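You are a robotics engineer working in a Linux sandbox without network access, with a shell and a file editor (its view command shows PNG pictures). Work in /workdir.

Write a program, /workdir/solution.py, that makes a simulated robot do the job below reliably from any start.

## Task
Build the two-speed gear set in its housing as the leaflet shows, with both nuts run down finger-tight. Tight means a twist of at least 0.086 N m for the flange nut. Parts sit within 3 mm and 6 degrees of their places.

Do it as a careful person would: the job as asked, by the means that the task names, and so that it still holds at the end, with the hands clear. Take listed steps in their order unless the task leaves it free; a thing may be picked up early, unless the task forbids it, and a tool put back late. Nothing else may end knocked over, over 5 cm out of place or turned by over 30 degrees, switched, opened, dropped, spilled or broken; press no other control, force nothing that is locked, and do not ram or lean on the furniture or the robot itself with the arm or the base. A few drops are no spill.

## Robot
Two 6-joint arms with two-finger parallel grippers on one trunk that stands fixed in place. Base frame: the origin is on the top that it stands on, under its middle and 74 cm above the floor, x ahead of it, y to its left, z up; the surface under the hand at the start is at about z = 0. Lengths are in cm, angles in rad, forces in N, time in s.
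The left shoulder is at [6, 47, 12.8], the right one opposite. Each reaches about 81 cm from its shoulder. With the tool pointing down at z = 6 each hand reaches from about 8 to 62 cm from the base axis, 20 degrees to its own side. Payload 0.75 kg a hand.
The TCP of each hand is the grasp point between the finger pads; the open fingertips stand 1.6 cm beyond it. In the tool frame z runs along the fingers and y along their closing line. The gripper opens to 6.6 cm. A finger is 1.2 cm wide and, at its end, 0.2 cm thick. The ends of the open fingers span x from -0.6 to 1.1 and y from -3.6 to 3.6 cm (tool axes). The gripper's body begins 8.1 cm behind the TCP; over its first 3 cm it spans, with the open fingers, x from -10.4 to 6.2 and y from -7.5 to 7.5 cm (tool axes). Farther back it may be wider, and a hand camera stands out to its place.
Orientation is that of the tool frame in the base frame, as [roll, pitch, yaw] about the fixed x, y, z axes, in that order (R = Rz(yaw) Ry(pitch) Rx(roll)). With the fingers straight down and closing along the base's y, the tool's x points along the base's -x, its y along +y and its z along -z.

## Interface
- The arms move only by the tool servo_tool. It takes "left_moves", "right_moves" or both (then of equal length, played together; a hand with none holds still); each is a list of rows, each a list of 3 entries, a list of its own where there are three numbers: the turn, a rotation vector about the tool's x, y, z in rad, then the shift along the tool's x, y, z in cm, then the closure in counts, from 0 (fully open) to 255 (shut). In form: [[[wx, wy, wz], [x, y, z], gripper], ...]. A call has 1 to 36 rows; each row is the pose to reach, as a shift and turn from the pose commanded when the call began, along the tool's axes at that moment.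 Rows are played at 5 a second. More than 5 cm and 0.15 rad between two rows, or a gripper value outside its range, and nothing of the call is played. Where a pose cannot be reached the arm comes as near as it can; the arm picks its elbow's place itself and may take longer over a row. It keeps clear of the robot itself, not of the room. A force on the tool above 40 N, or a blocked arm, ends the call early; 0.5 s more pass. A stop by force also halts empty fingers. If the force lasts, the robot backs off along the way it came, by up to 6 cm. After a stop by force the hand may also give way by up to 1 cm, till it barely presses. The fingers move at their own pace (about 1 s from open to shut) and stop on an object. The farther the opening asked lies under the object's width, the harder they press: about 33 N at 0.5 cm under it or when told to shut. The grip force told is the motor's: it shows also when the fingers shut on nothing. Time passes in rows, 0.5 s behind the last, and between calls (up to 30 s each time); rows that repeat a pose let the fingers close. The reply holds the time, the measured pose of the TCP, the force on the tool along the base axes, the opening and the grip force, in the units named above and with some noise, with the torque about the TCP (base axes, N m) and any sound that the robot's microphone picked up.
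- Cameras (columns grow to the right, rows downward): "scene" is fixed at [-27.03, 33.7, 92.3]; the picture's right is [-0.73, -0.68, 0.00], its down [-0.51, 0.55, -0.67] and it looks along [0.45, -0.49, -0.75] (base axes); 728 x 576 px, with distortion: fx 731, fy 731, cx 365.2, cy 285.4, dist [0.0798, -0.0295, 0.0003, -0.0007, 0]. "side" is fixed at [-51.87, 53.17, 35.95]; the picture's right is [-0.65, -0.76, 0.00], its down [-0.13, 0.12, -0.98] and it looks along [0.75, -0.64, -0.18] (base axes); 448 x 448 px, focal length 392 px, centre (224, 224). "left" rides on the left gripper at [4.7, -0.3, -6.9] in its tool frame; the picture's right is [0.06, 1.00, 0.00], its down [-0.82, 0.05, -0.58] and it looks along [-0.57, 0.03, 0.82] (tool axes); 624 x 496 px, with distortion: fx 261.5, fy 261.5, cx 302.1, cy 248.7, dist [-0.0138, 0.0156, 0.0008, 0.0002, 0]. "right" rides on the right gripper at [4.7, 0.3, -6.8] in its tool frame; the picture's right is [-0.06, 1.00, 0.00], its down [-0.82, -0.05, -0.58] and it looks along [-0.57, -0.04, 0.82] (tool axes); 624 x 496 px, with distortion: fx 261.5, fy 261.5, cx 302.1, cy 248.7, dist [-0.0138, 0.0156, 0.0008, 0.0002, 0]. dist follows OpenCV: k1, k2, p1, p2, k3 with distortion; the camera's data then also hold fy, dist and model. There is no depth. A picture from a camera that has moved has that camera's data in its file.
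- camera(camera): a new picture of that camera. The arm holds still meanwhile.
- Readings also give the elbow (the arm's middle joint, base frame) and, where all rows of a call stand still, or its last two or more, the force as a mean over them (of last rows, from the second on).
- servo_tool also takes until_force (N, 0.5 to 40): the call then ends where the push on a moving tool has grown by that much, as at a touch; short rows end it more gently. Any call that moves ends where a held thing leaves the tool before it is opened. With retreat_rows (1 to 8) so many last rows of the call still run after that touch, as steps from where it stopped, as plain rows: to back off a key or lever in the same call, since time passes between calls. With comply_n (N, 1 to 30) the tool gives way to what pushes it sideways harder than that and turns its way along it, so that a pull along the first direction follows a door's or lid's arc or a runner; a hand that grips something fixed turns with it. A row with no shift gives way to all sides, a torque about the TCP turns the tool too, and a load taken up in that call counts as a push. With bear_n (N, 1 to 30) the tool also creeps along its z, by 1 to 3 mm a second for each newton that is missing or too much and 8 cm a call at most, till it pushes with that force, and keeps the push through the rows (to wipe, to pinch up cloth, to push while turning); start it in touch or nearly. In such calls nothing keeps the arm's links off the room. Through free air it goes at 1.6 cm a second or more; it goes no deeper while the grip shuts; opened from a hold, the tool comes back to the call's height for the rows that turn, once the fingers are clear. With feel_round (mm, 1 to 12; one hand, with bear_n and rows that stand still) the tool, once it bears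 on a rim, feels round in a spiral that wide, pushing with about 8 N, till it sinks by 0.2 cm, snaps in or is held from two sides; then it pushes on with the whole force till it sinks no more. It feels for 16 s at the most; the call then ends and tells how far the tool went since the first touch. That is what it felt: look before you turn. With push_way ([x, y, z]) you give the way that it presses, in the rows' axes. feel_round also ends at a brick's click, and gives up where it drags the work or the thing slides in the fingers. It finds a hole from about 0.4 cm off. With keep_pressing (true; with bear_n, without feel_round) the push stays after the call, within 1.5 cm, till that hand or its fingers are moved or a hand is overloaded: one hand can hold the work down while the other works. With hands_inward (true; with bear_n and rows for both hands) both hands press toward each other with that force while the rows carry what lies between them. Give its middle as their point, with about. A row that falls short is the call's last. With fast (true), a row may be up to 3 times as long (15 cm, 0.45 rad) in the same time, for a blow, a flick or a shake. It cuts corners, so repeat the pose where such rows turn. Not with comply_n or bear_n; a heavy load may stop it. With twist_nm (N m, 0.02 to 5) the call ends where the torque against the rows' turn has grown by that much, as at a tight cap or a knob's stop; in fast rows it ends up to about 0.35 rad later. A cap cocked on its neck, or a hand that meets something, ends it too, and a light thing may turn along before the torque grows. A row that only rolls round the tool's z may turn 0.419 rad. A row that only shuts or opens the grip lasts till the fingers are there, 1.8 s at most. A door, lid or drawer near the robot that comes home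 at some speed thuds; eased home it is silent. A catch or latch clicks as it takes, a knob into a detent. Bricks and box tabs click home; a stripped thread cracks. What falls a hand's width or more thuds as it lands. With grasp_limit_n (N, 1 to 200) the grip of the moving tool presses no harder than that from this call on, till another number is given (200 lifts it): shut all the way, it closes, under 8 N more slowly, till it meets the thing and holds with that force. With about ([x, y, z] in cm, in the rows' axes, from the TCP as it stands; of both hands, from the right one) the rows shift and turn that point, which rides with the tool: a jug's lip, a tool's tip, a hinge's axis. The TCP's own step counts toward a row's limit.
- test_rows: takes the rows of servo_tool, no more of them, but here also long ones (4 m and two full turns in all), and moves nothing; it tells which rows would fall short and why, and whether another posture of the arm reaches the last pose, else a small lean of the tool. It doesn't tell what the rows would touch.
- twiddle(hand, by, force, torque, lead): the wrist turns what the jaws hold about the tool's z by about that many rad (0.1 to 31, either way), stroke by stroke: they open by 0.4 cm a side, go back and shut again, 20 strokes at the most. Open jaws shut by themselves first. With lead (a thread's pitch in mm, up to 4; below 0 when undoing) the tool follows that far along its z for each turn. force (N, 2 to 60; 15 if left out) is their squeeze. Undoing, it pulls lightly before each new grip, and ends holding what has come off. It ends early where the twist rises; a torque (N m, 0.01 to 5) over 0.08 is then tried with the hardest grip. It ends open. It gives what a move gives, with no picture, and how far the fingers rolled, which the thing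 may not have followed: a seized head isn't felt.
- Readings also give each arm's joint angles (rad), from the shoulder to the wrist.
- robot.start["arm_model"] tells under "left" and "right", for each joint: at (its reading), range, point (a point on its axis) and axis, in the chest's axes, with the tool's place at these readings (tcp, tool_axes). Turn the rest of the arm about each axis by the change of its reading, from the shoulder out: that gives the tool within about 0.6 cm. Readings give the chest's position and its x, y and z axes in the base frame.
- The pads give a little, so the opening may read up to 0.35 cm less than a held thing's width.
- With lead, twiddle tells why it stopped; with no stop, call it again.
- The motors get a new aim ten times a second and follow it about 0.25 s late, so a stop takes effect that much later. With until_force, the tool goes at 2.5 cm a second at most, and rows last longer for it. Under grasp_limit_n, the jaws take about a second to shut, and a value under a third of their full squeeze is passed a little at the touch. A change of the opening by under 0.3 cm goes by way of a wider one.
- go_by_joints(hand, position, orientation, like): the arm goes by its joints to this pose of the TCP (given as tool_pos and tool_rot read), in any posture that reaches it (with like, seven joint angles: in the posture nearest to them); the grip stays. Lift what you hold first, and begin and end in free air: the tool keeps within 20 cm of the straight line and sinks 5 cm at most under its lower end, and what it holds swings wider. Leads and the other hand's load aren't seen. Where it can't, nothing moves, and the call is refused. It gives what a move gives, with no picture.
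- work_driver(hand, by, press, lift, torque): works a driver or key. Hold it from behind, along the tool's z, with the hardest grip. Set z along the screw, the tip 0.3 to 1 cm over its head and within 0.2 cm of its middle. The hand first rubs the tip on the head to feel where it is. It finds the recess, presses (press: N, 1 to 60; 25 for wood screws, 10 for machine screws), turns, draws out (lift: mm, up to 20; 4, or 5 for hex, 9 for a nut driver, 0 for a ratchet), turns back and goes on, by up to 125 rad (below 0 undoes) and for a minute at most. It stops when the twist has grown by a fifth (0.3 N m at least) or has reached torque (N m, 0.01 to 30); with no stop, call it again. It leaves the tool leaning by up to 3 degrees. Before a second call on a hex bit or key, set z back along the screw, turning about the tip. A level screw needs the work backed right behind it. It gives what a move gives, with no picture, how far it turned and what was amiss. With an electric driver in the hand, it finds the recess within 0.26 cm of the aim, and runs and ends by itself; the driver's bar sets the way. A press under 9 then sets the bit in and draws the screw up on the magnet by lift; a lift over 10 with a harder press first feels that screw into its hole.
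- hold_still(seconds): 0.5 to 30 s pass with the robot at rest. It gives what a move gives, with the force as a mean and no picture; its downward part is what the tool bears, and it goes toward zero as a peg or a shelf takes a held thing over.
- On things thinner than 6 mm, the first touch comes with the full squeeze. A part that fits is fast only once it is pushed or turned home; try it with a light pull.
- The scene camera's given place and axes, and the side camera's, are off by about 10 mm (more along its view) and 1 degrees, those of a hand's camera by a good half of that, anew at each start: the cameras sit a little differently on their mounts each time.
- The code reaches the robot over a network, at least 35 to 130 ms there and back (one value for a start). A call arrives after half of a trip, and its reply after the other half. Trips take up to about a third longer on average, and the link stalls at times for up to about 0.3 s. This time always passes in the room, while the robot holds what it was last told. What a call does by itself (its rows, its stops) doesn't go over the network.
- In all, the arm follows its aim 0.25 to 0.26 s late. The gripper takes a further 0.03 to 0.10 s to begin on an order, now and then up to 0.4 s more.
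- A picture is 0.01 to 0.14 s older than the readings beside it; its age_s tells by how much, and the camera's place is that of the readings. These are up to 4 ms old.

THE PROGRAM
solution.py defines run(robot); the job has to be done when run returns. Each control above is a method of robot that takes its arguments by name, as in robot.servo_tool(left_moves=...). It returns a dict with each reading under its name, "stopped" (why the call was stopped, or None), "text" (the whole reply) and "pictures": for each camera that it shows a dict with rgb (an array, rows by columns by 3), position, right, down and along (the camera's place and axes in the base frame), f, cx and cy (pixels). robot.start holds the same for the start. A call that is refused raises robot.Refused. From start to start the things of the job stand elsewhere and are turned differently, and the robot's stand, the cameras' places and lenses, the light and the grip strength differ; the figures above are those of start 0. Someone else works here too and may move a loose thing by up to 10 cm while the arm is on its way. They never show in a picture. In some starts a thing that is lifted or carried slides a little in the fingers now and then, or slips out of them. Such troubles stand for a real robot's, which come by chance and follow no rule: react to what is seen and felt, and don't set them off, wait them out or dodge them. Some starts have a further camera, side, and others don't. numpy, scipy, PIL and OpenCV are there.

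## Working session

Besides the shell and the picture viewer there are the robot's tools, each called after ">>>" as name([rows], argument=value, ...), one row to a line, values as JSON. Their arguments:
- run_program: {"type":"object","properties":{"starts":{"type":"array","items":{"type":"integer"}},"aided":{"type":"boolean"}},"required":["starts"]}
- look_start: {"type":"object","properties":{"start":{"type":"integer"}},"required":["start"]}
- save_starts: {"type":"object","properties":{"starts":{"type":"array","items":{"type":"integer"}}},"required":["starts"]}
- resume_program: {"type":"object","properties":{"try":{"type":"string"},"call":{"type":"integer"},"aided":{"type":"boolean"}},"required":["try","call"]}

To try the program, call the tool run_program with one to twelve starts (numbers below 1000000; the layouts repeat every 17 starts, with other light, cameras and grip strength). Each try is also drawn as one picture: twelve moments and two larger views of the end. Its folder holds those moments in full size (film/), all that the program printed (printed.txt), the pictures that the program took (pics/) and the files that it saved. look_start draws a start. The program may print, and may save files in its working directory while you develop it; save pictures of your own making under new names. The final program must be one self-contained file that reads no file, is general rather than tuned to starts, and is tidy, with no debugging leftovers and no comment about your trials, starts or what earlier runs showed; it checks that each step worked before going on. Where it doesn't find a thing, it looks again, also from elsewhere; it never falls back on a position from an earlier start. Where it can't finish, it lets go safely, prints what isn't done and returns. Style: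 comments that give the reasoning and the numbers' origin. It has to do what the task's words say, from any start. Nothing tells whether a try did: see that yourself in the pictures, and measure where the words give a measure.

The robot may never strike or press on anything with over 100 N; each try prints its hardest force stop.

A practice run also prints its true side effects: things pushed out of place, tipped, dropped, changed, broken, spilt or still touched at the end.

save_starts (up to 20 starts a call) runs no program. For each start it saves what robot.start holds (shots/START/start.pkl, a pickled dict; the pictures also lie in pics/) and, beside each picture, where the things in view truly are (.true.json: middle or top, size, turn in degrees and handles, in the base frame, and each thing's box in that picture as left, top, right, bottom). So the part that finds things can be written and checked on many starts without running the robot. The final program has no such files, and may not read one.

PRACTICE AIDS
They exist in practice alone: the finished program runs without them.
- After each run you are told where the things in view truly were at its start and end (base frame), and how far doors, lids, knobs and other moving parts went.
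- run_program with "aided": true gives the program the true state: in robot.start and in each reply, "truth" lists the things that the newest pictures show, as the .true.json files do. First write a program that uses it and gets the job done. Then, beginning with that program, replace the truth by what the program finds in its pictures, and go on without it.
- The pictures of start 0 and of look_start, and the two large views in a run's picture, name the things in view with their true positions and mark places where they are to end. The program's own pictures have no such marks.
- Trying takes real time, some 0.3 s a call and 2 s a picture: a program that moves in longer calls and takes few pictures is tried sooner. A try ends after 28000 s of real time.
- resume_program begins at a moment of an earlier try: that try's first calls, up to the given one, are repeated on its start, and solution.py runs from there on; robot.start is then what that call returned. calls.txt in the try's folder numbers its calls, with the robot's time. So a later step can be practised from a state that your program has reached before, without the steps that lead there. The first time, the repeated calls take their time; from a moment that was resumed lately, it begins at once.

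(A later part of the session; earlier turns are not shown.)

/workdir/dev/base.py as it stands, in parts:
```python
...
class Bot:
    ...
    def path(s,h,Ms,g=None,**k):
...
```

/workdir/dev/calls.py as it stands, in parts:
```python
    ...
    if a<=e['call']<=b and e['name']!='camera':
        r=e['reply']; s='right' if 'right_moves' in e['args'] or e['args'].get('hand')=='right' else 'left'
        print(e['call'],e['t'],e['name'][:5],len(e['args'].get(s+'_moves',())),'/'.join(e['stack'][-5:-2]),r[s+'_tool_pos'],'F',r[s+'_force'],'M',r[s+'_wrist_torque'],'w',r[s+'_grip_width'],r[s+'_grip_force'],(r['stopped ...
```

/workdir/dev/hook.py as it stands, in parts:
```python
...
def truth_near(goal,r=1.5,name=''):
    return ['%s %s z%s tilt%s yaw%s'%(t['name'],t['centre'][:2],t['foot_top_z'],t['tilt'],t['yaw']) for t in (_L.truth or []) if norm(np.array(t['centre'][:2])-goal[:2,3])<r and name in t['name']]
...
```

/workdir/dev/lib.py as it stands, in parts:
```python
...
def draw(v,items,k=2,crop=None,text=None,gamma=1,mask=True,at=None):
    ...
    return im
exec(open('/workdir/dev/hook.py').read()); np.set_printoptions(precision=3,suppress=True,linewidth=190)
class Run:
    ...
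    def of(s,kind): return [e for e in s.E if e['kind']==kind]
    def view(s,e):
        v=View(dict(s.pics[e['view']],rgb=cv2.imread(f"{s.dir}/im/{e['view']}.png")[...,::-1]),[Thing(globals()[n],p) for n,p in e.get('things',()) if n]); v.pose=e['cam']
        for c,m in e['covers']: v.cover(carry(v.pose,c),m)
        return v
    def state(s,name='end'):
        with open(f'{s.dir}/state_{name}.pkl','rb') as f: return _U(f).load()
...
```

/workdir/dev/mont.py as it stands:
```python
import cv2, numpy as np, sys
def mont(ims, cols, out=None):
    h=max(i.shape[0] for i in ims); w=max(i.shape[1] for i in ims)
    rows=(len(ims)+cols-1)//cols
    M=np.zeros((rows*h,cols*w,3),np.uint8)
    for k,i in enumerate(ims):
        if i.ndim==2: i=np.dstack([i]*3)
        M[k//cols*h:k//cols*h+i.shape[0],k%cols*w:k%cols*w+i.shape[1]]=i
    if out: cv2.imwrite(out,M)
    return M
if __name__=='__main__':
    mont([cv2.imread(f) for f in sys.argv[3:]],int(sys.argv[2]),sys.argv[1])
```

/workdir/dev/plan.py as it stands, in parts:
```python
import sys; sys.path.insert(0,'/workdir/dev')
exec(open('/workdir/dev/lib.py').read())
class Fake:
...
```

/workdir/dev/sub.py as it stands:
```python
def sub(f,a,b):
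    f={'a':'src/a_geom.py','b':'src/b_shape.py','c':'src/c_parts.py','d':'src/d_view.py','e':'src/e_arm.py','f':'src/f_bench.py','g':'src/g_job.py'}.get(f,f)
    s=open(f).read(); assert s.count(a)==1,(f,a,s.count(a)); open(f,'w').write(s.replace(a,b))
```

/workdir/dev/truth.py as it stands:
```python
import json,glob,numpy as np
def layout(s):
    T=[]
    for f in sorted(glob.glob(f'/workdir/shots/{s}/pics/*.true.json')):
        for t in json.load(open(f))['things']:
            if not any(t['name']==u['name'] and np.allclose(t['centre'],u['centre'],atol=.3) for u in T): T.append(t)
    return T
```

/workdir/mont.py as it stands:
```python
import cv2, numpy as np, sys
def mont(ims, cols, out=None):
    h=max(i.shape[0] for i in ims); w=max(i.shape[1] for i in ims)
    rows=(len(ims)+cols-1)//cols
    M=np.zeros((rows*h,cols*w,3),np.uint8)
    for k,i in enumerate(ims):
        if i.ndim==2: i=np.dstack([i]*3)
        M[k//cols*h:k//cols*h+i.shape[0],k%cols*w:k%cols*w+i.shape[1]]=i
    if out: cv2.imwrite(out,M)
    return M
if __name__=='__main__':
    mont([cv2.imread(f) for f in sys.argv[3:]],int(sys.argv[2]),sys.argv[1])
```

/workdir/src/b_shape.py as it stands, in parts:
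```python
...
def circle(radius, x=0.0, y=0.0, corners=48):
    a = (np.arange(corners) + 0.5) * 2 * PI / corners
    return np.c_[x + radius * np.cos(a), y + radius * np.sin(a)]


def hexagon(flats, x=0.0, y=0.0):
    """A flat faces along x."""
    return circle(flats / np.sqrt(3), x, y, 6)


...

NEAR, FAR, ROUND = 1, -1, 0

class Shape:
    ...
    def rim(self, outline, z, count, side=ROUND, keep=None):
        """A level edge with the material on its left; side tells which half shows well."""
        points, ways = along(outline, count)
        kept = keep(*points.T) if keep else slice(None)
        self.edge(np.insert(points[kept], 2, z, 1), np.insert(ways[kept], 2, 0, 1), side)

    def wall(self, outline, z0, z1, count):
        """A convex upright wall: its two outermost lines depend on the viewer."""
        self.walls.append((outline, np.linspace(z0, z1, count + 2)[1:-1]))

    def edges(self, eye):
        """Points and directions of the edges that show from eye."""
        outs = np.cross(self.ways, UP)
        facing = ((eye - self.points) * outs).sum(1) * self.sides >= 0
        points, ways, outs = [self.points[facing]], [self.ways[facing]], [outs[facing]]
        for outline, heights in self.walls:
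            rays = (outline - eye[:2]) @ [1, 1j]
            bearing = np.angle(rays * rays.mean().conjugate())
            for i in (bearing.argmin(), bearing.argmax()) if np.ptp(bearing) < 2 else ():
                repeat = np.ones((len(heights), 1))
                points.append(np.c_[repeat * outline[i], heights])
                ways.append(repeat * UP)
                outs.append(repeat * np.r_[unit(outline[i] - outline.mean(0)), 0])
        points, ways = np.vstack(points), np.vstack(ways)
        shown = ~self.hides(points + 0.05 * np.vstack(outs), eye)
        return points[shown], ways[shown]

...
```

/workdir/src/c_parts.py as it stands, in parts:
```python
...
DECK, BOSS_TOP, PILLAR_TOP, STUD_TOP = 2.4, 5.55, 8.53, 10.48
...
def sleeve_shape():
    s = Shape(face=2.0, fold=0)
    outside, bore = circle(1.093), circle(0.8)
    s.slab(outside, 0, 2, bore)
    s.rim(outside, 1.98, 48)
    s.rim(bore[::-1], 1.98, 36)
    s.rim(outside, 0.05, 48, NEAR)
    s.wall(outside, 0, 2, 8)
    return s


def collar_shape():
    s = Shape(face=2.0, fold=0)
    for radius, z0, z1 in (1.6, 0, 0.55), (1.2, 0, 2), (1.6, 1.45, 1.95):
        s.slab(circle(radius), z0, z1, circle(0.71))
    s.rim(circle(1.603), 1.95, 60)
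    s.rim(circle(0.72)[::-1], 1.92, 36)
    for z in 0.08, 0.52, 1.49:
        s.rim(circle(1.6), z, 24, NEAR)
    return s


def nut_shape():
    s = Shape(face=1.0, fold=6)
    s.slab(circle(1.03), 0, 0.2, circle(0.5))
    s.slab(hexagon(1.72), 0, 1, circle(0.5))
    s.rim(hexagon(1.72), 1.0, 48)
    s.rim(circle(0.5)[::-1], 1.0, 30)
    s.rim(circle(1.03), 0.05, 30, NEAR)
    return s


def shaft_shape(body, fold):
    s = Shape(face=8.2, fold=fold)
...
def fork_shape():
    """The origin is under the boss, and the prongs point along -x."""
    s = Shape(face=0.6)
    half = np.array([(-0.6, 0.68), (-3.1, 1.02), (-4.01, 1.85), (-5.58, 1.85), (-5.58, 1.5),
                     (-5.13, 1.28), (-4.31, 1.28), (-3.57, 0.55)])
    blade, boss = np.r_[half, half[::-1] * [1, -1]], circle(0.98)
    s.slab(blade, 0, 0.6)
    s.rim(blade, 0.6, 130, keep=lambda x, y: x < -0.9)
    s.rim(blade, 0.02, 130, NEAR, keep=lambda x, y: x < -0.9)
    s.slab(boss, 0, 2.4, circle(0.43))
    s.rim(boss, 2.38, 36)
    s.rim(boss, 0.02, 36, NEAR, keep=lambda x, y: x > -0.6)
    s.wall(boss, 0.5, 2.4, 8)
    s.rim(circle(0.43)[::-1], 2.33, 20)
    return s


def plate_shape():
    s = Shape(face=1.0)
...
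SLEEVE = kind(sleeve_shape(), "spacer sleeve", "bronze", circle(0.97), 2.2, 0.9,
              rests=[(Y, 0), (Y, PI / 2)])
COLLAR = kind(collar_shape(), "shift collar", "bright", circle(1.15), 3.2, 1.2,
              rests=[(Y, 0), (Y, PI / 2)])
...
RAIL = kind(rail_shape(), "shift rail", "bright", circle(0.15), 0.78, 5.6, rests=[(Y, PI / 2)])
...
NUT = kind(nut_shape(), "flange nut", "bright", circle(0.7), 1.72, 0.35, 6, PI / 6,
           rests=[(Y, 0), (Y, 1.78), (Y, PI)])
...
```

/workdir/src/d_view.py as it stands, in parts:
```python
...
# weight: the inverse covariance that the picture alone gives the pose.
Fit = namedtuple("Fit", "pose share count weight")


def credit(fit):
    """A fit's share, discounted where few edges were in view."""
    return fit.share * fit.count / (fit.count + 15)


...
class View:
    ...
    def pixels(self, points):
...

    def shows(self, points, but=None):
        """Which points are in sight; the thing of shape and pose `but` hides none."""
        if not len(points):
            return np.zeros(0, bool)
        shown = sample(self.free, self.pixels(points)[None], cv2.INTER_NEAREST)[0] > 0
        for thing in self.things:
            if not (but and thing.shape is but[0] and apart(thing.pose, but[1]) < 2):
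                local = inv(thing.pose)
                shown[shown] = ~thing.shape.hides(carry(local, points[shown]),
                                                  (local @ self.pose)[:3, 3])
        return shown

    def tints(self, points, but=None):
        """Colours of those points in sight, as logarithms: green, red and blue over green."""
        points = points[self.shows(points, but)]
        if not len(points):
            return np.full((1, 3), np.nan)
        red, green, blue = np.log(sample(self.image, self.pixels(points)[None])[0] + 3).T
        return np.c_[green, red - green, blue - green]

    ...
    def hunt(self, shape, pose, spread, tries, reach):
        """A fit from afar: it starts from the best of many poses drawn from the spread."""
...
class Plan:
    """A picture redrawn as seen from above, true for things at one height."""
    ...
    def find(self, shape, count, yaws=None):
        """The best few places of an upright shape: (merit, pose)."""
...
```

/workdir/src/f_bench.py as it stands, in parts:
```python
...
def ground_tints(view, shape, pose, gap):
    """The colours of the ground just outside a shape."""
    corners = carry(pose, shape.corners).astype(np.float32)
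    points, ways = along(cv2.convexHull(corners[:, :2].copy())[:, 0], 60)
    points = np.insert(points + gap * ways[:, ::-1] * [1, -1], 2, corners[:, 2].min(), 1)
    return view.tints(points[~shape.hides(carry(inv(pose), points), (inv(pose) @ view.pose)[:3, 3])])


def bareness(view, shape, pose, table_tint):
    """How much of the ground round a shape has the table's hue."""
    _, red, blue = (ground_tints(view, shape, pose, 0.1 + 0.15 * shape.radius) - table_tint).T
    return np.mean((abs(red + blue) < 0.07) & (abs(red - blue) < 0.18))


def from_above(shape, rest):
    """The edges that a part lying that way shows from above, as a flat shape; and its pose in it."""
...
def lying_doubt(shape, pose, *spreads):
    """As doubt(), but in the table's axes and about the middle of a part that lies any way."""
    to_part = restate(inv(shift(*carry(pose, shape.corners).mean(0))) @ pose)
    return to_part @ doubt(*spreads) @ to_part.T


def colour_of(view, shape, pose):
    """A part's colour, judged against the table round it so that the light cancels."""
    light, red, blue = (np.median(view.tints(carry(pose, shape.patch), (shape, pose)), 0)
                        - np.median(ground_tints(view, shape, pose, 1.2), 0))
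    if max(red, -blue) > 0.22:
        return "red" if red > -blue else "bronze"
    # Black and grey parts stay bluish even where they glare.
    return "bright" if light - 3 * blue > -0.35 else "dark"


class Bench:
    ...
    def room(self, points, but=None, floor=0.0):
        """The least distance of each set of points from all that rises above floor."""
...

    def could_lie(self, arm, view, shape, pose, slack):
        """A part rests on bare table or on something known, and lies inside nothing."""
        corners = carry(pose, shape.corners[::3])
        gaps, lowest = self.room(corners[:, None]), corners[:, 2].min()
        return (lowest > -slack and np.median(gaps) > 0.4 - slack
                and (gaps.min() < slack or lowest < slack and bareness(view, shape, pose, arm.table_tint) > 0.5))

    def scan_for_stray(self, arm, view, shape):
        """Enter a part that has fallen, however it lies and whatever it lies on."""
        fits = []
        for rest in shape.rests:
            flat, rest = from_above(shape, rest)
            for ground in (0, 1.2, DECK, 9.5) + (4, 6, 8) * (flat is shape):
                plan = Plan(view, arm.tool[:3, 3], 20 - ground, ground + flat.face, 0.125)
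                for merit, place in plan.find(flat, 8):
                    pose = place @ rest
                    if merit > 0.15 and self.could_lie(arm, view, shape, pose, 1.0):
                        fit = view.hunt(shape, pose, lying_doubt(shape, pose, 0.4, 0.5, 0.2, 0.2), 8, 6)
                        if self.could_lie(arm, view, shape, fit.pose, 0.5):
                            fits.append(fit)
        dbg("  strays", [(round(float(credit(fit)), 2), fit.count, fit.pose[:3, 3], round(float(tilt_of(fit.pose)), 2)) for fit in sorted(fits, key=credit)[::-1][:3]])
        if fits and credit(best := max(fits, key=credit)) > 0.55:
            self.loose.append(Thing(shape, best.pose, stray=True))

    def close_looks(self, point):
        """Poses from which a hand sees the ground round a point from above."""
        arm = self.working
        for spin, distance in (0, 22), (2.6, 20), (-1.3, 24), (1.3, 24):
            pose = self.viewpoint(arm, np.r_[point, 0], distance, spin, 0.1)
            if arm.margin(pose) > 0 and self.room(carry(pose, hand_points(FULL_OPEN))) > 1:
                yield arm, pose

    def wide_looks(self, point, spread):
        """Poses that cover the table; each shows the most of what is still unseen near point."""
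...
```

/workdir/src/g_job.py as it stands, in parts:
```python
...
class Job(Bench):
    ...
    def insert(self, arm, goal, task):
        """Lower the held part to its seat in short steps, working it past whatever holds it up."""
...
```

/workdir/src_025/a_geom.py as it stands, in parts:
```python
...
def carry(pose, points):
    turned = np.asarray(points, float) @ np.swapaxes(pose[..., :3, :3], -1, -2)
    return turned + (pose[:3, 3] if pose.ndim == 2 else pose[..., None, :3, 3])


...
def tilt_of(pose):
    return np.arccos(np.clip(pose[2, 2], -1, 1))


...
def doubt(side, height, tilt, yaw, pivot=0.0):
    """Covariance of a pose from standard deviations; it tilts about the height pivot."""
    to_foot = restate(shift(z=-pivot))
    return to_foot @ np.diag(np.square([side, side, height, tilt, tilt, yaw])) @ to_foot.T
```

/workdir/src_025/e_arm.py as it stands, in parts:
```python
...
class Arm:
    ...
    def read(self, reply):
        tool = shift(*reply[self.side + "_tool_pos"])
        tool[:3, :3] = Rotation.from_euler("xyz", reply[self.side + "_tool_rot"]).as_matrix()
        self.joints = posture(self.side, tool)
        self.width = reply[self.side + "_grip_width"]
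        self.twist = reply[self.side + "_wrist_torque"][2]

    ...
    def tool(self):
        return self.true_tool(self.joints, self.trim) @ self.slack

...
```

View /workdir/v/a.png

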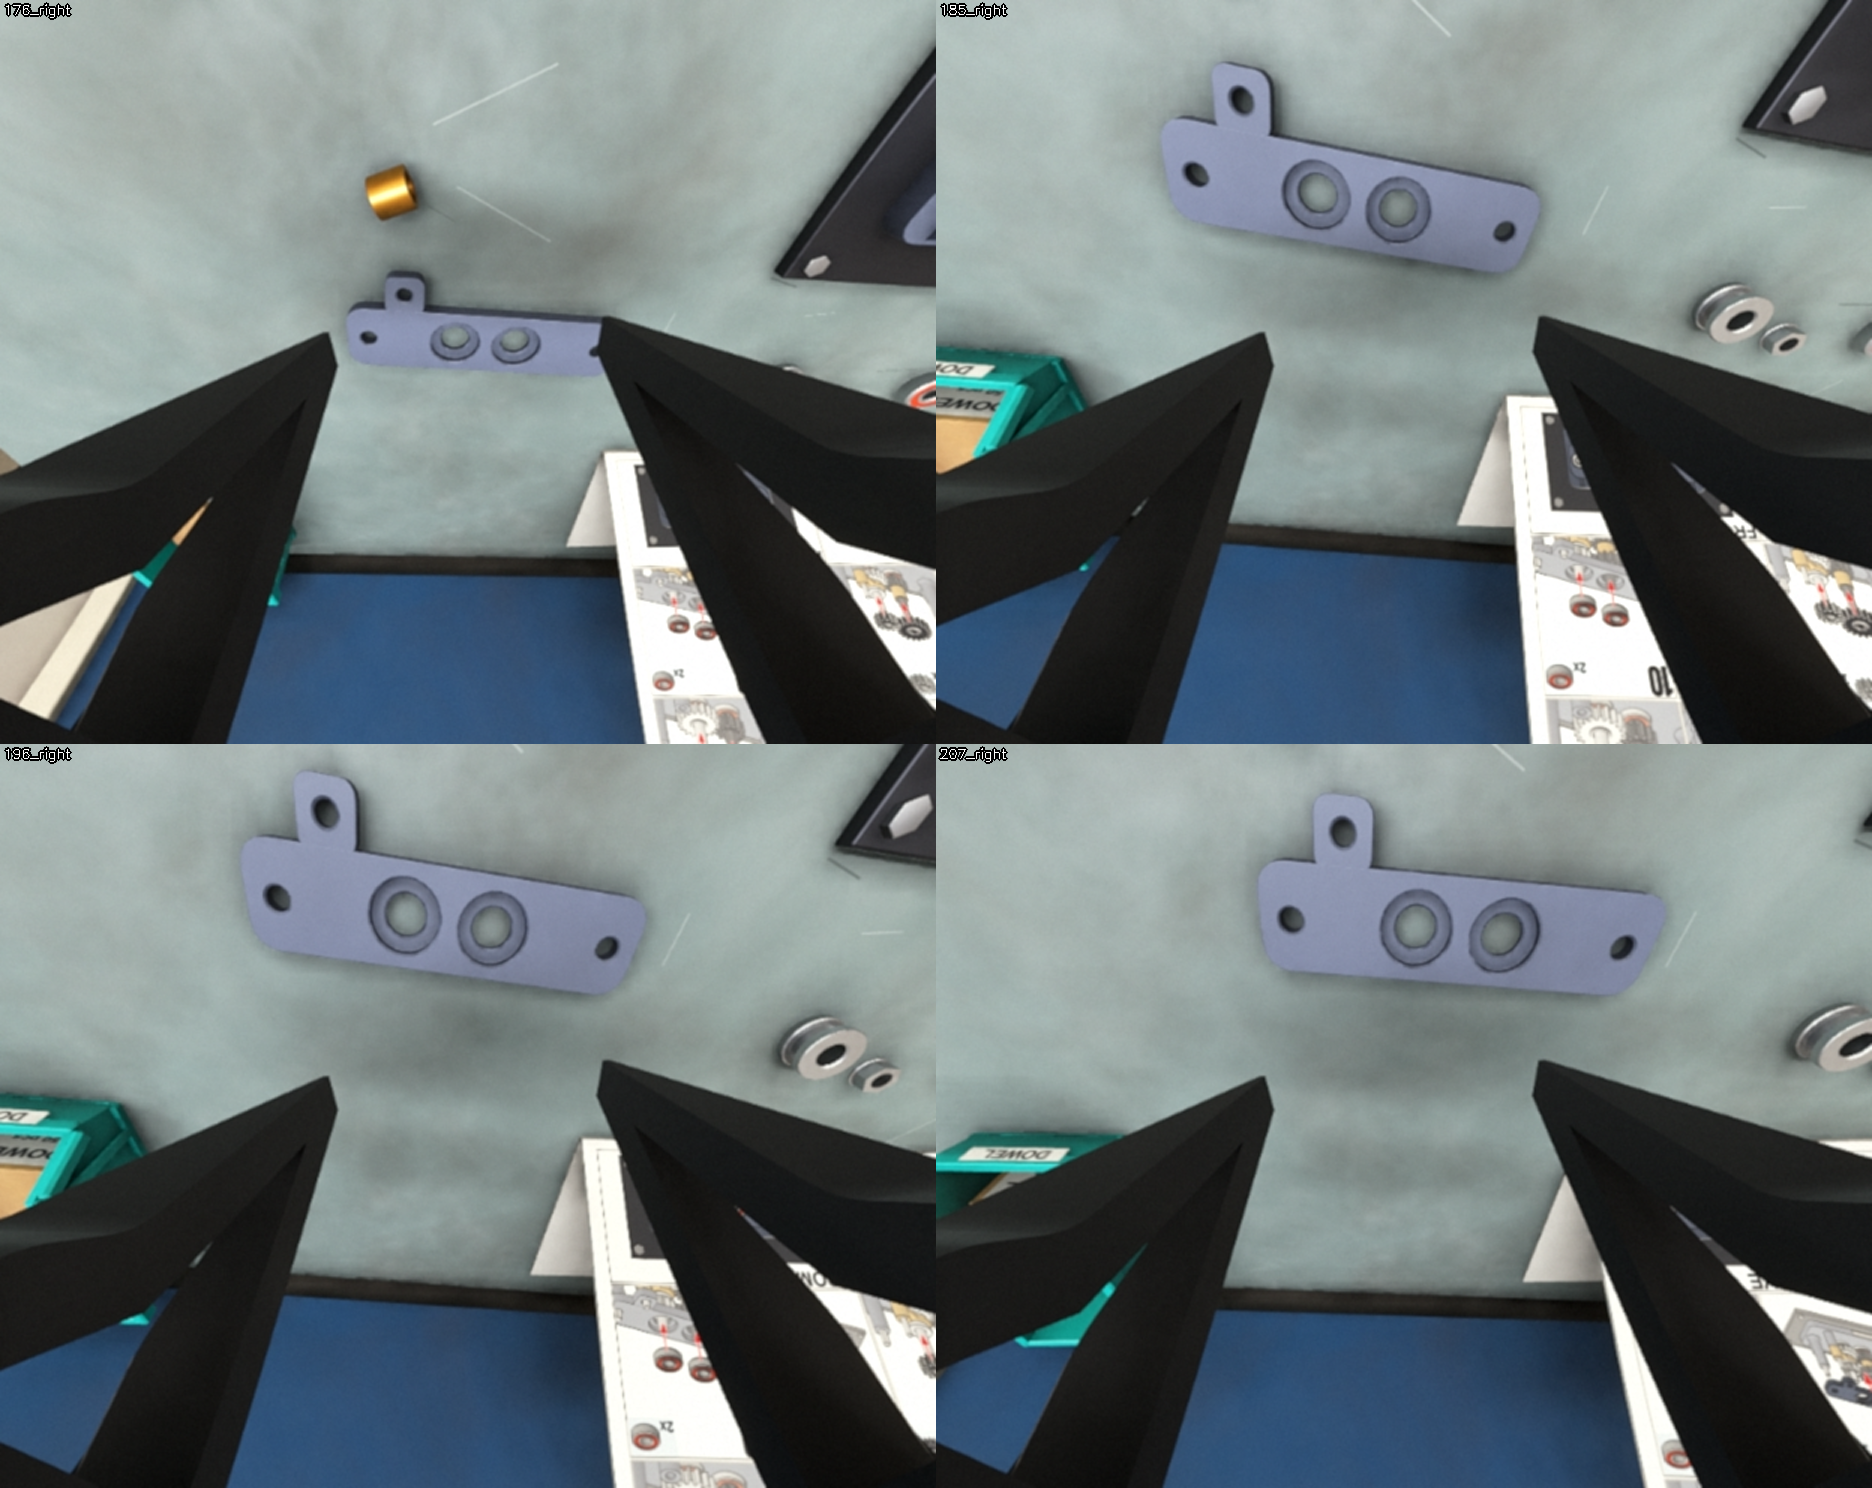

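```bash
cd /workdir && cat > t.py <<'E'
import sys; sys.path.insert(0,'/workdir/dev')
exec(open('/workdir/dev/lib.py').read())
R=Run('026_start34'); job=R.state(6)
job.loose=[t for t in job.loose if t.shape is not SLEEVE]
e=[e for e in R.of('look') if e['view'].startswith('176_')][0]
v=R.view(e); v.things=job.things; arm=job.arms[1]; arm.joints=e['joints']
shape=SLEEVE
flat,rest=from_above(shape,shape.rests[1]); print(flat.face,len(flat.points))
plan=Plan(v,arm.tool[:3,3],20,flat.face,0.125); ims=[]
for merit,place in plan.find(flat,8):
    pose=place@rest
    fit=v.hunt(shape,pose,lying_doubt(shape,pose,.4,.5,.2,.2),8,6)
    print(round(merit,2),pose[:3,3],job.could_lie(arm,v,shape,pose,1.0),fit.share,fit.count,fit.pose[:3,3],tilt_of(fit.pose),job.could_lie(arm,v,shape,fit.pose,.5),bareness(v,shape,fit.pose,arm.table_tint))
    ims.append(draw(v,[(shape,fit.pose)],5,400))
mont(ims,4,'v/a.png')
for c in R.of('call'):
    if c['call'] in (172,173): print(c['reply']['text'][:700]); print([np.round(r[1],1).tolist() for r in c['args']['right_moves']])
E
python t.py
```

```text
1.5959922364342518 67
0.43 [ 39.484 -44.881   1.091] True 0.47761194029850745 67 [ 38.896 -44.542   0.797] 1.510614845754257 True 1.0
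0.42 [ 35.905 -45.242   1.091] True 0.6818181818181818 66 [ 35.566 -45.099   2.53 ] 1.8083443195324862 False 1.0
0.33 [ 43.513 -40.882   1.091] True 0.5909090909090909 66 [ 43.485 -41.215   2.275] 2.2916627534998266 True 0.0
0.32 [ 44.201 -37.247   1.091] True 0.4861111111111111 72 [ 44.462 -36.995   1.342] 1.764194782947837 True 0.0
0.31 [ 42.241 -37.495   1.091] True 0.7534246575342466 73 [ 43.035 -37.574   2.243] 2.1779373963871476 True 0.3
0.29 [ 42.984 -47.381   1.091] True 0.5151515151515151 66 [ 43.301 -47.347   1.663] 1.7222529324687694 True 0.0
0.27 [ 43.263 -46.507   1.091] True 0.41509433962264153 53 [ 43.322 -46.458   1.025] 1.474441073401116 True 1.0
0.27 [ 44.319 -40.85    1.091] True 0.5806451612903226 124 [ 44.868 -40.868   1.911] 1.4600548764160473 True 0.0
time_s: 298.0
left_tool_pos: [27.82, 43.85, 17.94]
left_tool_rot: [3.079, 0.003, 3.089]
left_force: [0.5, -0.9, 0.9]
left_wrist_torque: [-0.04, -0.01, 0.04]
left_grip_width: 4.51
left_grip_force: 0.1
left_joint angles: [0.199, -0.443, 0.0, 2.168, -0.063, 1.426, 0.157]
left_elbow: [-1.32, 48.52, 42.51]
right_tool_pos: [33.51, -42.72, 4.42]
right_tool_rot: [-3.126, -0.038, -2.92]
right_force: [0.4, 1.2, -4.2]
right_wrist_torque: [0.0, -0.02, -0.08]
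right_grip_width: 2.1
right_grip_force: 23.3
right_joint angles: [0.168, -0.03, 0.0, 2.269, -0.021, 0.941, -0.044]
right_elbow: [11.0, -46.21, 43.0]
right joints allow a turn about the tool's z of: [2.967, -2.967]
chest position: [-0.02, 0.0, 12.79]
[[-0.3, -0.1, -0.6], [-0.3, -0.1, -1.0], [-0.3, -0.1, -1.5], [-0.3, -0.1, -2.1], [-0.3, -0.1, -2.5], [-0.2, -0.1, -2.6]]
time_s: 300.4
left_tool_pos: [27.81, 43.86, 17.94]
left_tool_rot: [3.079, 0.003, 3.089]
left_force: [1.4, 0.3, 0.7]
left_wrist_torque: [-0.04, 0.01, 0.06]
left_grip_width: 4.51
left_grip_force: 0.0
left_joint angles: [0.199, -0.443, 0.0, 2.168, -0.063, 1.426, 0.157]
left_elbow: [-1.32, 48.52, 42.51]
right_tool_pos: [33.7, -38.81, 14.47]
right_tool_rot: [-3.121, -0.044, -2.738]
right_force: [6.9, -0.4, 1.0]
right_wrist_torque: [0.13, 0.07, 0.05]
right_grip_width: 0.0
right_grip_force: 18.2
right_joint angles: [0.304, -0.161, 0.0, 2.035, -0.026, 1.311, -0.093]
right_elbow: [6.99, -46.71, 43.42]
right joints allow a turn about the tool's z of: [3.142, -2.967]
chest position: [-0.02, 0.0, 12.79]
[[0.0, -0.0, -1.1], [0.1, -0.1, -3.3], [0.2, -0.1, -6.7], [0.2, -0.2, -8.9], [0.3, -0.2, -10.1], [-0.0, 1.4, -9.6], [-0.4, 4.3, -9.7], [-1.1, 8.6, -9.8], [-1.7, 13.0, -9.9], [-2.4, 17.4, -10.0], [-3.0, 21.7, -10.1], [-3.6, 26.1, -10.2], [-4.2, 30.4, -10.3], [-4.6, 33.3, -10.4], [-4.8, 34.7, -10.5], [-4.6, 34.5, -9.8], [-4.6, 34.5, -9.7], [-4.6, 34.5, -9.7]]
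```

View /workdir/v/a.png

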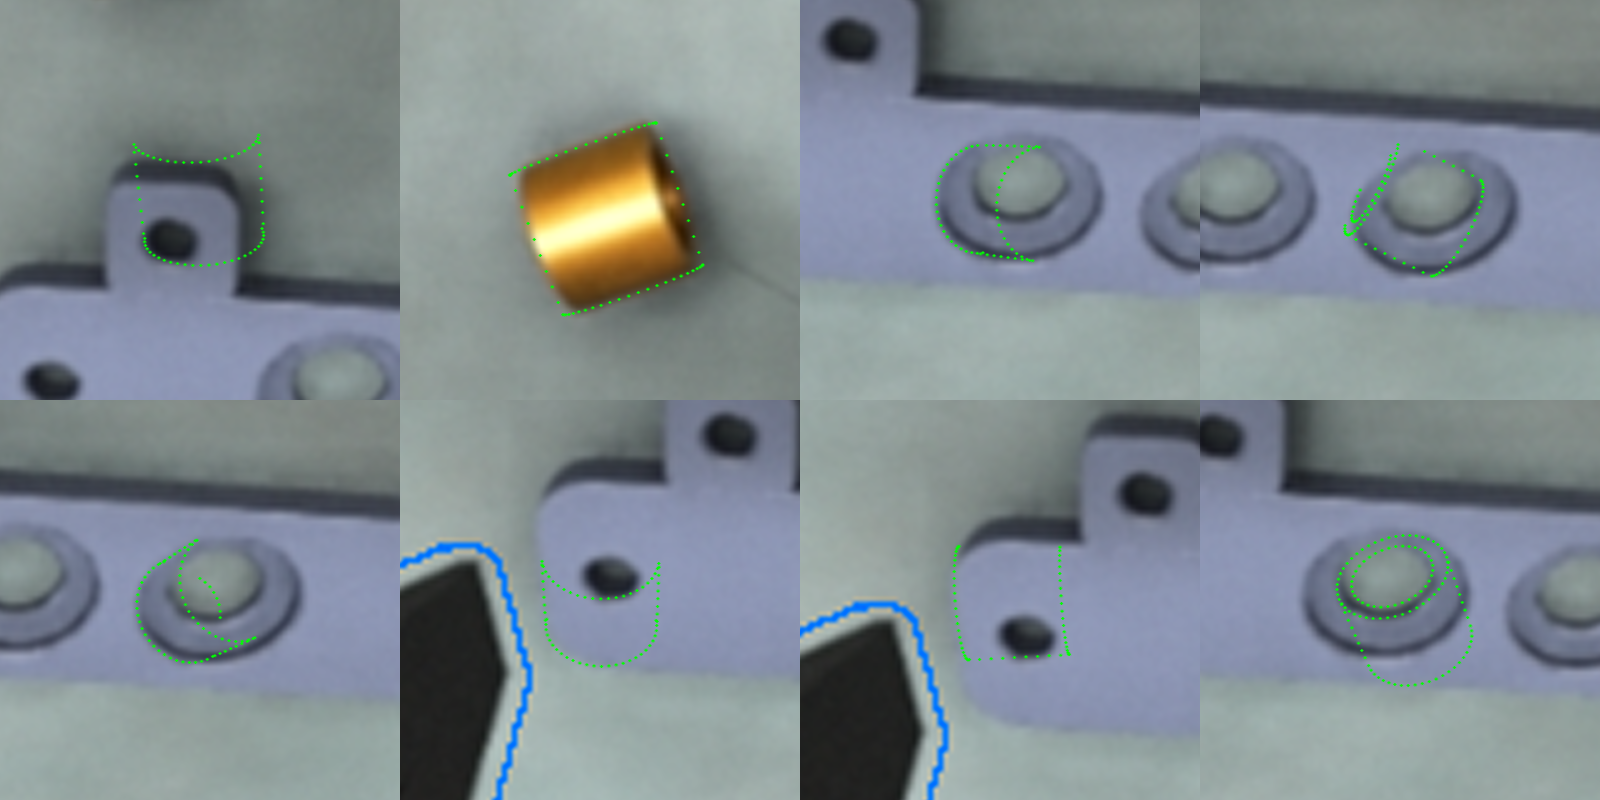

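```bash
cd /workdir && cat dev/sub.py && cp -r src src_026 && cat > t.py <<'E'
exec(open('dev/sub.py').read())
sub('b','NEAR, FAR, ROUND = 1, -1, 0','''# Which half of a level edge shows well. Those of the underside show from below only.
NEAR, FAR, ROUND, UNDER = 1, -1, 0, 2''')
sub('b','''        facing = ((eye - self.points) * outs).sum(1) * self.sides >= 0
''','''        facing = np.where(self.sides == UNDER, eye[2] < self.points[:, 2],
                          ((eye - self.points) * outs).sum(1) * self.sides >= 0)
''')
sub('c','''    s.wall(outside, 0, 2, 8)
''','''    s.wall(outside, 0, 2, 12)
    s.rim(outside, 0, 36, UNDER)
    s.rim(bore[::-1], 0, 30, UNDER)
''')
sub('c','''    for z in 0.08, 0.52, 1.49:
        s.rim(circle(1.6), z, 24, NEAR)
''','''    for z in 0.08, 0.52, 1.49:
        s.rim(circle(1.6), z, 24, NEAR)
    for radius, z0, z1 in (1.6, 0, 0.55), (1.2, 0.55, 1.45), (1.6, 1.45, 2):
        s.wall(circle(radius), z0, z1, 3)
    s.rim(circle(1.6), 0, 48, UNDER)
    s.rim(circle(0.72)[::-1], 0, 30, UNDER)
''')
sub('c','''    s.rim(circle(1.03), 0.05, 30, NEAR)
''','''    s.rim(circle(1.03), 0.05, 30, NEAR)
    s.wall(hexagon(1.72), 0.2, 1, 4)
    s.rim(circle(1.03), 0, 48, UNDER)
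    s.rim(circle(0.5)[::-1], 0, 30, UNDER)
''')
sub('c','''    s.rim(circle(0.43)[::-1], 2.33, 20)
''','''    s.rim(circle(0.43)[::-1], 2.33, 20)
    s.rim(blade, 0, 130, UNDER, keep=lambda x, y: x < -0.7)
    s.rim(boss, 0, 36, UNDER, keep=lambda x, y: x > -0.6)
    s.rim(circle(0.43)[::-1], 0, 20, UNDER)
''')
sub('d','''    def shows(self, points, but=None):''','''    def wipe_known(self, but=None):
        """Leave out the edges of the known things, so that no other shape can lean on them."""
        strokes = []
        for thing in self.things:
            if thing is not but:
                pose = self.fit(thing.shape, thing.pose, doubt(0.2, 0.1, 0.01, 0.03)).pose
                points, ways = self.edges(thing.shape, pose)
                ends = points[:, None] + ways[:, None] * [[-0.2], [0.2]]
                strokes += list(np.rint(self.pixels(carry(pose, ends))).astype(np.int32))
        cv2.polylines(self.free, strokes, False, 0, 3)

    def shows(self, points, but=None):''')
sub('d','''Fit = namedtuple("Fit", "pose share count weight")


def credit(fit):
    """A fit's share, discounted where few edges were in view."""
    return fit.share * fit.count / (fit.count + 15)
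''','''Fit = namedtuple("Fit", "pose share count weight")


def credit(fit):
    """A fit's share, discounted where few edges were in view."""
    return fit.share * fit.count / (fit.count + 15)
''')
s=open('src/f_bench.py').read()
a=s.index('    def could_lie('); b=s.index('    def close_looks(')
s=s[:a]+'''    def could_lie(self, arm, view, shape, pose, slack):
        """A part has its own hue, lies inside nothing, and rests on the table or a known thing."""
        corners = carry(pose, shape.corners[::3])
        gaps, lowest = self.room(corners[:, None]), corners[:, 2].min()
        if lowest < -slack or np.percentile(gaps, 20) < -slack:
            return False
        if gaps.min() > slack and (lowest > slack or bareness(view, shape, pose, arm.table_tint) < 0.5):
            return False
        colour = colour_of(view, shape, pose, arm.table_tint)
        return colour == shape.colour or {colour, shape.colour} == {"bright", "dark"}

    def fit_stray(self, view, shape, pose, reach):
        """A fallen part most likely lies flat; it is let tilt only where that fits clearly better."""
        flat, tilted = (view.hunt(shape, pose, lying_doubt(shape, pose, *spreads), tries, reach)
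                        for *spreads, tries in ((0.4, 0.15, 0.02, 0.15, 5), (0.4, 0.5, 0.2, 0.15, 16)))
        return tilted if credit(tilted) > credit(flat) + 0.1 else flat

    def strays(self, arm, view, shape):
        """Where a part that has fallen may be, however it lies and whatever it lies on."""
        fits = []
        for rest in shape.rests:
            flat, rest = from_above(shape, rest)
            for ground in (0, 1.2, DECK, 9.5) + (4, 6, 8) * (flat is shape):
                plan = Plan(view, arm.tool[:3, 3], 20 - ground, ground + flat.face, 0.125)
                for merit, place in plan.find(flat, 8):
                    if merit > 0.15 and self.could_lie(arm, view, shape, place @ rest, 0.9):
                        fit = self.fit_stray(view, shape, place @ rest, 6)
                        if self.could_lie(arm, view, shape, fit.pose, 0.55):
                            fits.append(fit)
        dbg("  strays", [(round(float(credit(fit)), 2), fit.count, fit.pose[:3, 3], round(float(tilt_of(fit.pose)), 2)) for fit in sorted(fits, key=credit)[::-1][:3]], truth_near(np.eye(4), 200, shape.name))
        return [fit for fit in fits if credit(fit) > 0.5]

'''+s[b:]
open('src/f_bench.py','w').write(s)
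sub('f','''def colour_of(view, shape, pose):
    """A part's colour, judged against the table round it so that the light cancels."""
    light, red, blue = (np.median(view.tints(carry(pose, shape.patch), (shape, pose)), 0)
                        - np.median(ground_tints(view, shape, pose, 1.2), 0))
''','''def colour_of(view, shape, pose, table_tint=None):
    """A part's colour, judged against the table (best that round it) so that the light cancels."""
    if table_tint is None:
        table_tint = np.median(ground_tints(view, shape, pose, 1.2), 0)
    # Where the face is turned away, points within the part show its side.
    patch = shape.patch * ([0.7, 0.7, 0.5] if tilt_of(pose) > 0.6 else 1)
    light, red, blue = np.median(view.tints(carry(pose, patch), (shape, pose)), 0) - table_tint
''')
E
python t.py; cat > t.py <<'E'
import sys; sys.path.insert(0,'/workdir/dev')
exec(open('/workdir/dev/lib.py').read())
R=Run('026_start34'); job=R.state(6)
job.loose=[t for t in job.loose if t.shape is not SLEEVE]
dbg=print; truth_near=lambda *a:''
ims=[]
for n in (176,178,185,196):
    e=[e for e in R.of('look') if e['view'].startswith('%d_'%n)][0]
    v=R.view(e); v.things=job.things; arm=job.arms[1]; arm.joints=e['joints']
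    t=time.time(); v.wipe_known()
    for shape in (SLEEVE,NUT,COLLAR,RAIL):
        F=job.strays(arm,v,shape); print(n,shape.name,time.time()-t)
        if F: ims.append(draw(v,[(shape,max(F,key=credit).pose)],5,400,text=shape.name))
ims.append(draw(v,[],400/624)[:400,:400] if 0 else cv2.resize(draw(v,[],1),(400,400)))
mont(ims,4,'v/a.png')
E
python t.py
```

```text
def sub(f,a,b):
    f={'a':'src/a_geom.py','b':'src/b_shape.py','c':'src/c_parts.py','d':'src/d_view.py','e':'src/e_arm.py','f':'src/f_bench.py','g':'src/g_job.py'}.get(f,f)
    s=open(f).read(); assert s.count(a)==1,(f,a,s.count(a)); open(f,'w').write(s.replace(a,b))
  strays [(0.74, 100, array([ 35.405, -46.445,   1.113]), 1.56), (0.58, 140, array([ 34.003, -45.974,   1.147]), 1.43), (0.5, 111, array([ 35.645, -45.337,   1.148]), 1.57)] 
176 spacer sleeve 3.4526407718658447
  strays [(0.71, 43, array([ 42.424, -33.622,   0.773]), 2.14), (0.38, 69, array([ 40.113, -44.288,   2.254]), 3.13), (0.22, 48, array([ 39.984, -44.536,   1.211]), 0.0)] 
176 flange nut 11.333974123001099
  strays [(0.48, 64, array([ 39.609, -42.082,   1.242]), 1.0), (0.48, 86, array([ 42.75 , -35.258,   3.656]), 2.14), (0.39, 101, array([ 40.726, -44.857,   0.049]), 0.01)] 
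176 shift collar 18.28256869316101
  strays [(0.53, 61, array([ 41.255, -36.993,   1.63 ]), 1.57), (0.49, 68, array([ 42.019, -36.559,   0.465]), 1.53), (0.45, 41, array([ 42.032, -40.738,   0.42 ]), 1.57)] 
176 shift rail 26.283534049987793
  strays [] 
178 spacer sleeve 2.475506067276001
  strays [(0.57, 85, array([ 43.851, -37.868,   2.25 ]), 3.12), (0.53, 100, array([ 55.644, -18.952,   1.551]), 2.23), (0.51, 46, array([ 44.064, -37.724,   1.073]), 0.29)] 
178 flange nut 12.653441190719604
  strays [(0.5, 88, array([ 39.964, -41.861,   1.594]), 1.33), (0.45, 40, array([ 43.562, -37.96 ,   0.248]), 0.21), (0.44, 90, array([ 39.77 , -41.085,   2.409]), 1.33)] 
178 shift collar 19.552666902542114
  strays [(0.66, 72, array([ 56.665, -24.427,   0.645]), 1.57), (0.64, 83, array([ 56.135, -19.91 ,   0.731]), 1.58), (0.37, 72, array([ 57.401, -27.404,   0.437]), 1.57)] 
178 shift rail 25.991129875183105
  strays [] 
185 spacer sleeve 2.334688901901245
  strays [(0.76, 126, array([ 58.018, -26.272,   1.02 ]), 1.75), (0.74, 100, array([ 59.43 , -25.831,   0.983]), 2.03), (0.55, 40, array([ 43.876, -37.598,   1.212]), 0.0)] 
185 flange nut 12.540712356567383
  strays [(0.5, 47, array([ 43.406, -41.435,   0.421]), 0.31), (0.47, 73, array([ 40.023, -41.956,   1.572]), 1.36), (0.4, 80, array([ 43.364, -38.113,   1.612]), 0.3)] 
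185 shift collar 19.763736248016357
  strays [(0.49, 64, array([ 41.671, -31.49 ,   1.577]), 1.57), (0.49, 50, array([ 41.9  , -37.934,   0.333]), 1.55), (0.47, 66, array([ 41.646, -36.38 ,   1.587]), 1.57)] 
185 shift rail 26.840900182724
  strays [] 
196 spacer sleeve 2.398696184158325
  strays [(0.73, 101, array([ 60.048, -25.795,   0.896]), 2.04), (0.73, 123, array([ 41.525, -40.703,   0.634]), 1.44), (0.65, 56, array([ 43.643, -40.568,   1.01 ]), 3.03)] 
196 flange nut 12.469912052154541
  strays [(0.63, 77, array([ 43.289, -36.716,   0.556]), 0.03), (0.57, 77, array([ 43.264, -36.733,   0.629]), 0.02), (0.51, 55, array([ 36.545, -21.871,   2.925]), 1.59)] 
196 shift collar 20.32683515548706
  strays [(0.5, 73, array([ 41.092, -36.513,   0.406]), 1.57), (0.5, 39, array([ 41.855, -34.803,   0.385]), 1.57), (0.35, 73, array([ 58.518, -27.237,   0.346]), 1.57)] 
196 shift rail 27.382235527038574
```

View /workdir/v/a.png

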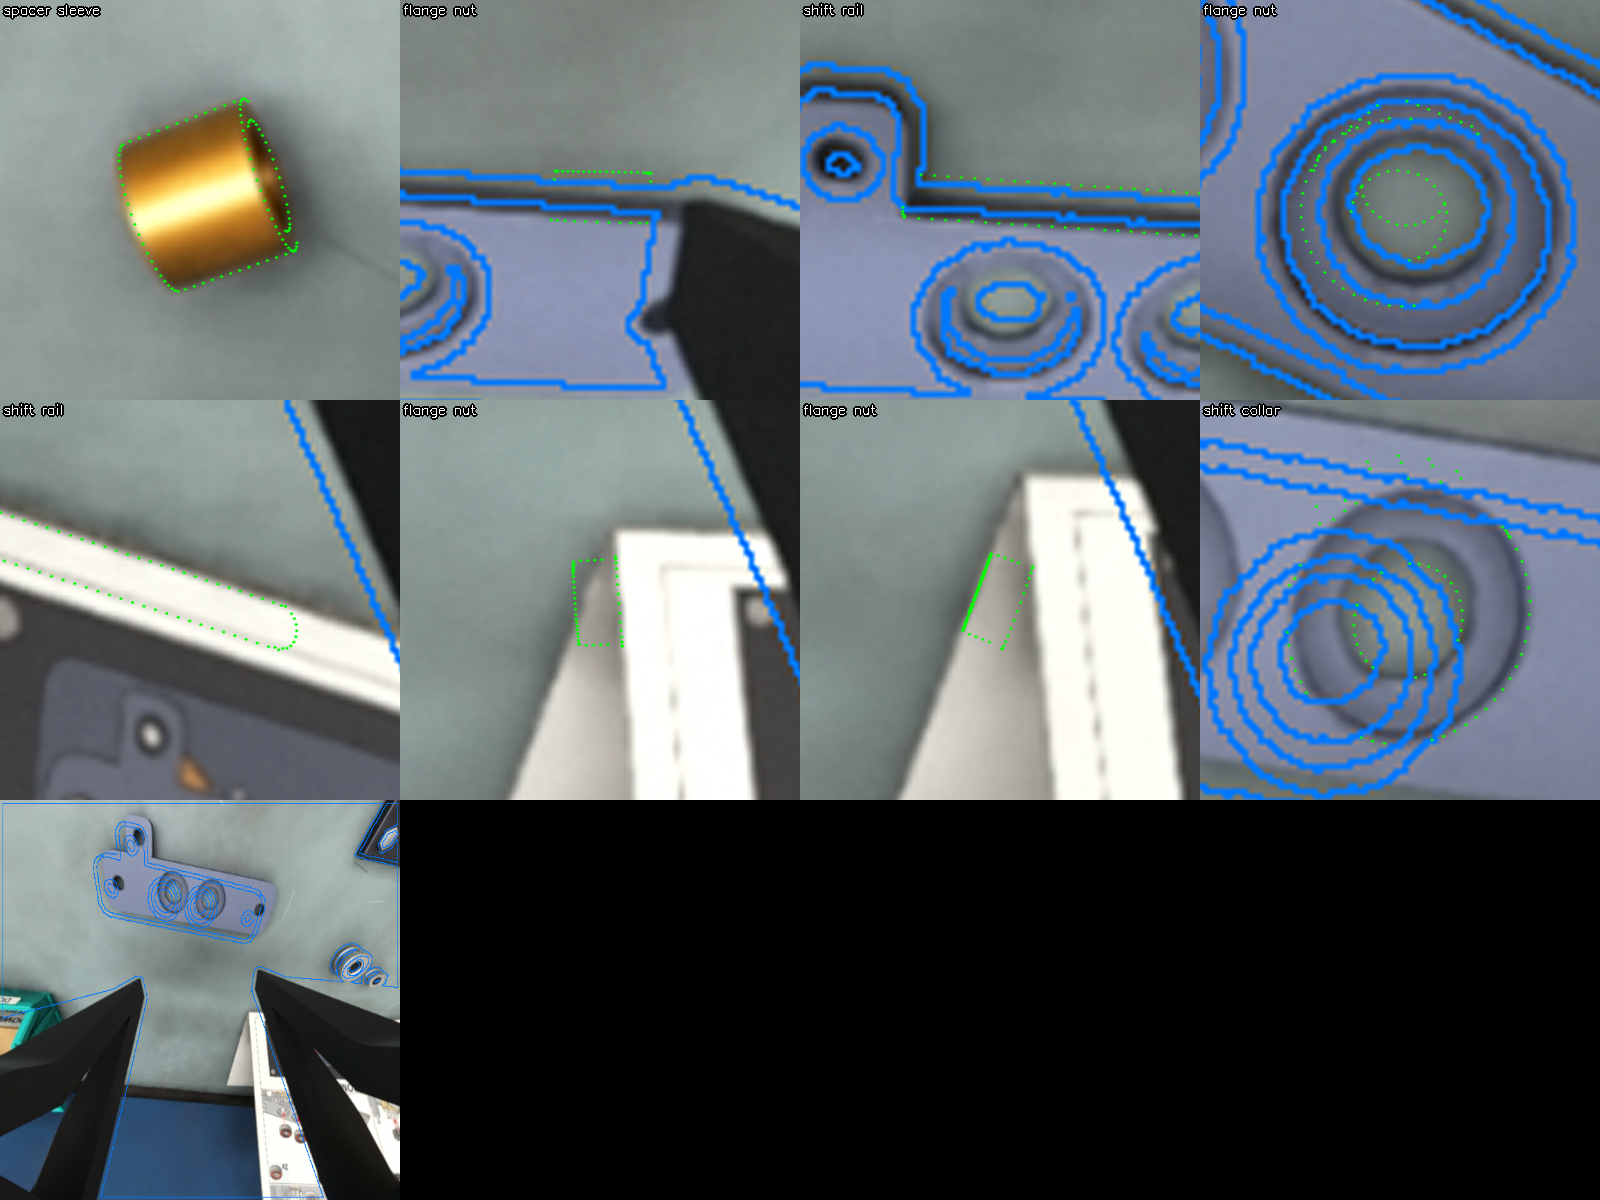

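```bash
cd /workdir && ls runs/026_start3[469]/im/*scene* runs/026_start41/im/*scene*; python - <<'E'
import glob,cv2,sys
from mont import mont
mont([cv2.imread(f) for f in sorted(glob.glob('runs/026*/im/*scene*'))],2,'v/a.png')
E
```

```text
runs/026_start34/im/7_scene.png
runs/026_start36/im/7_scene.png
runs/026_start39/im/7_scene.png
runs/026_start41/im/7_scene.png
```

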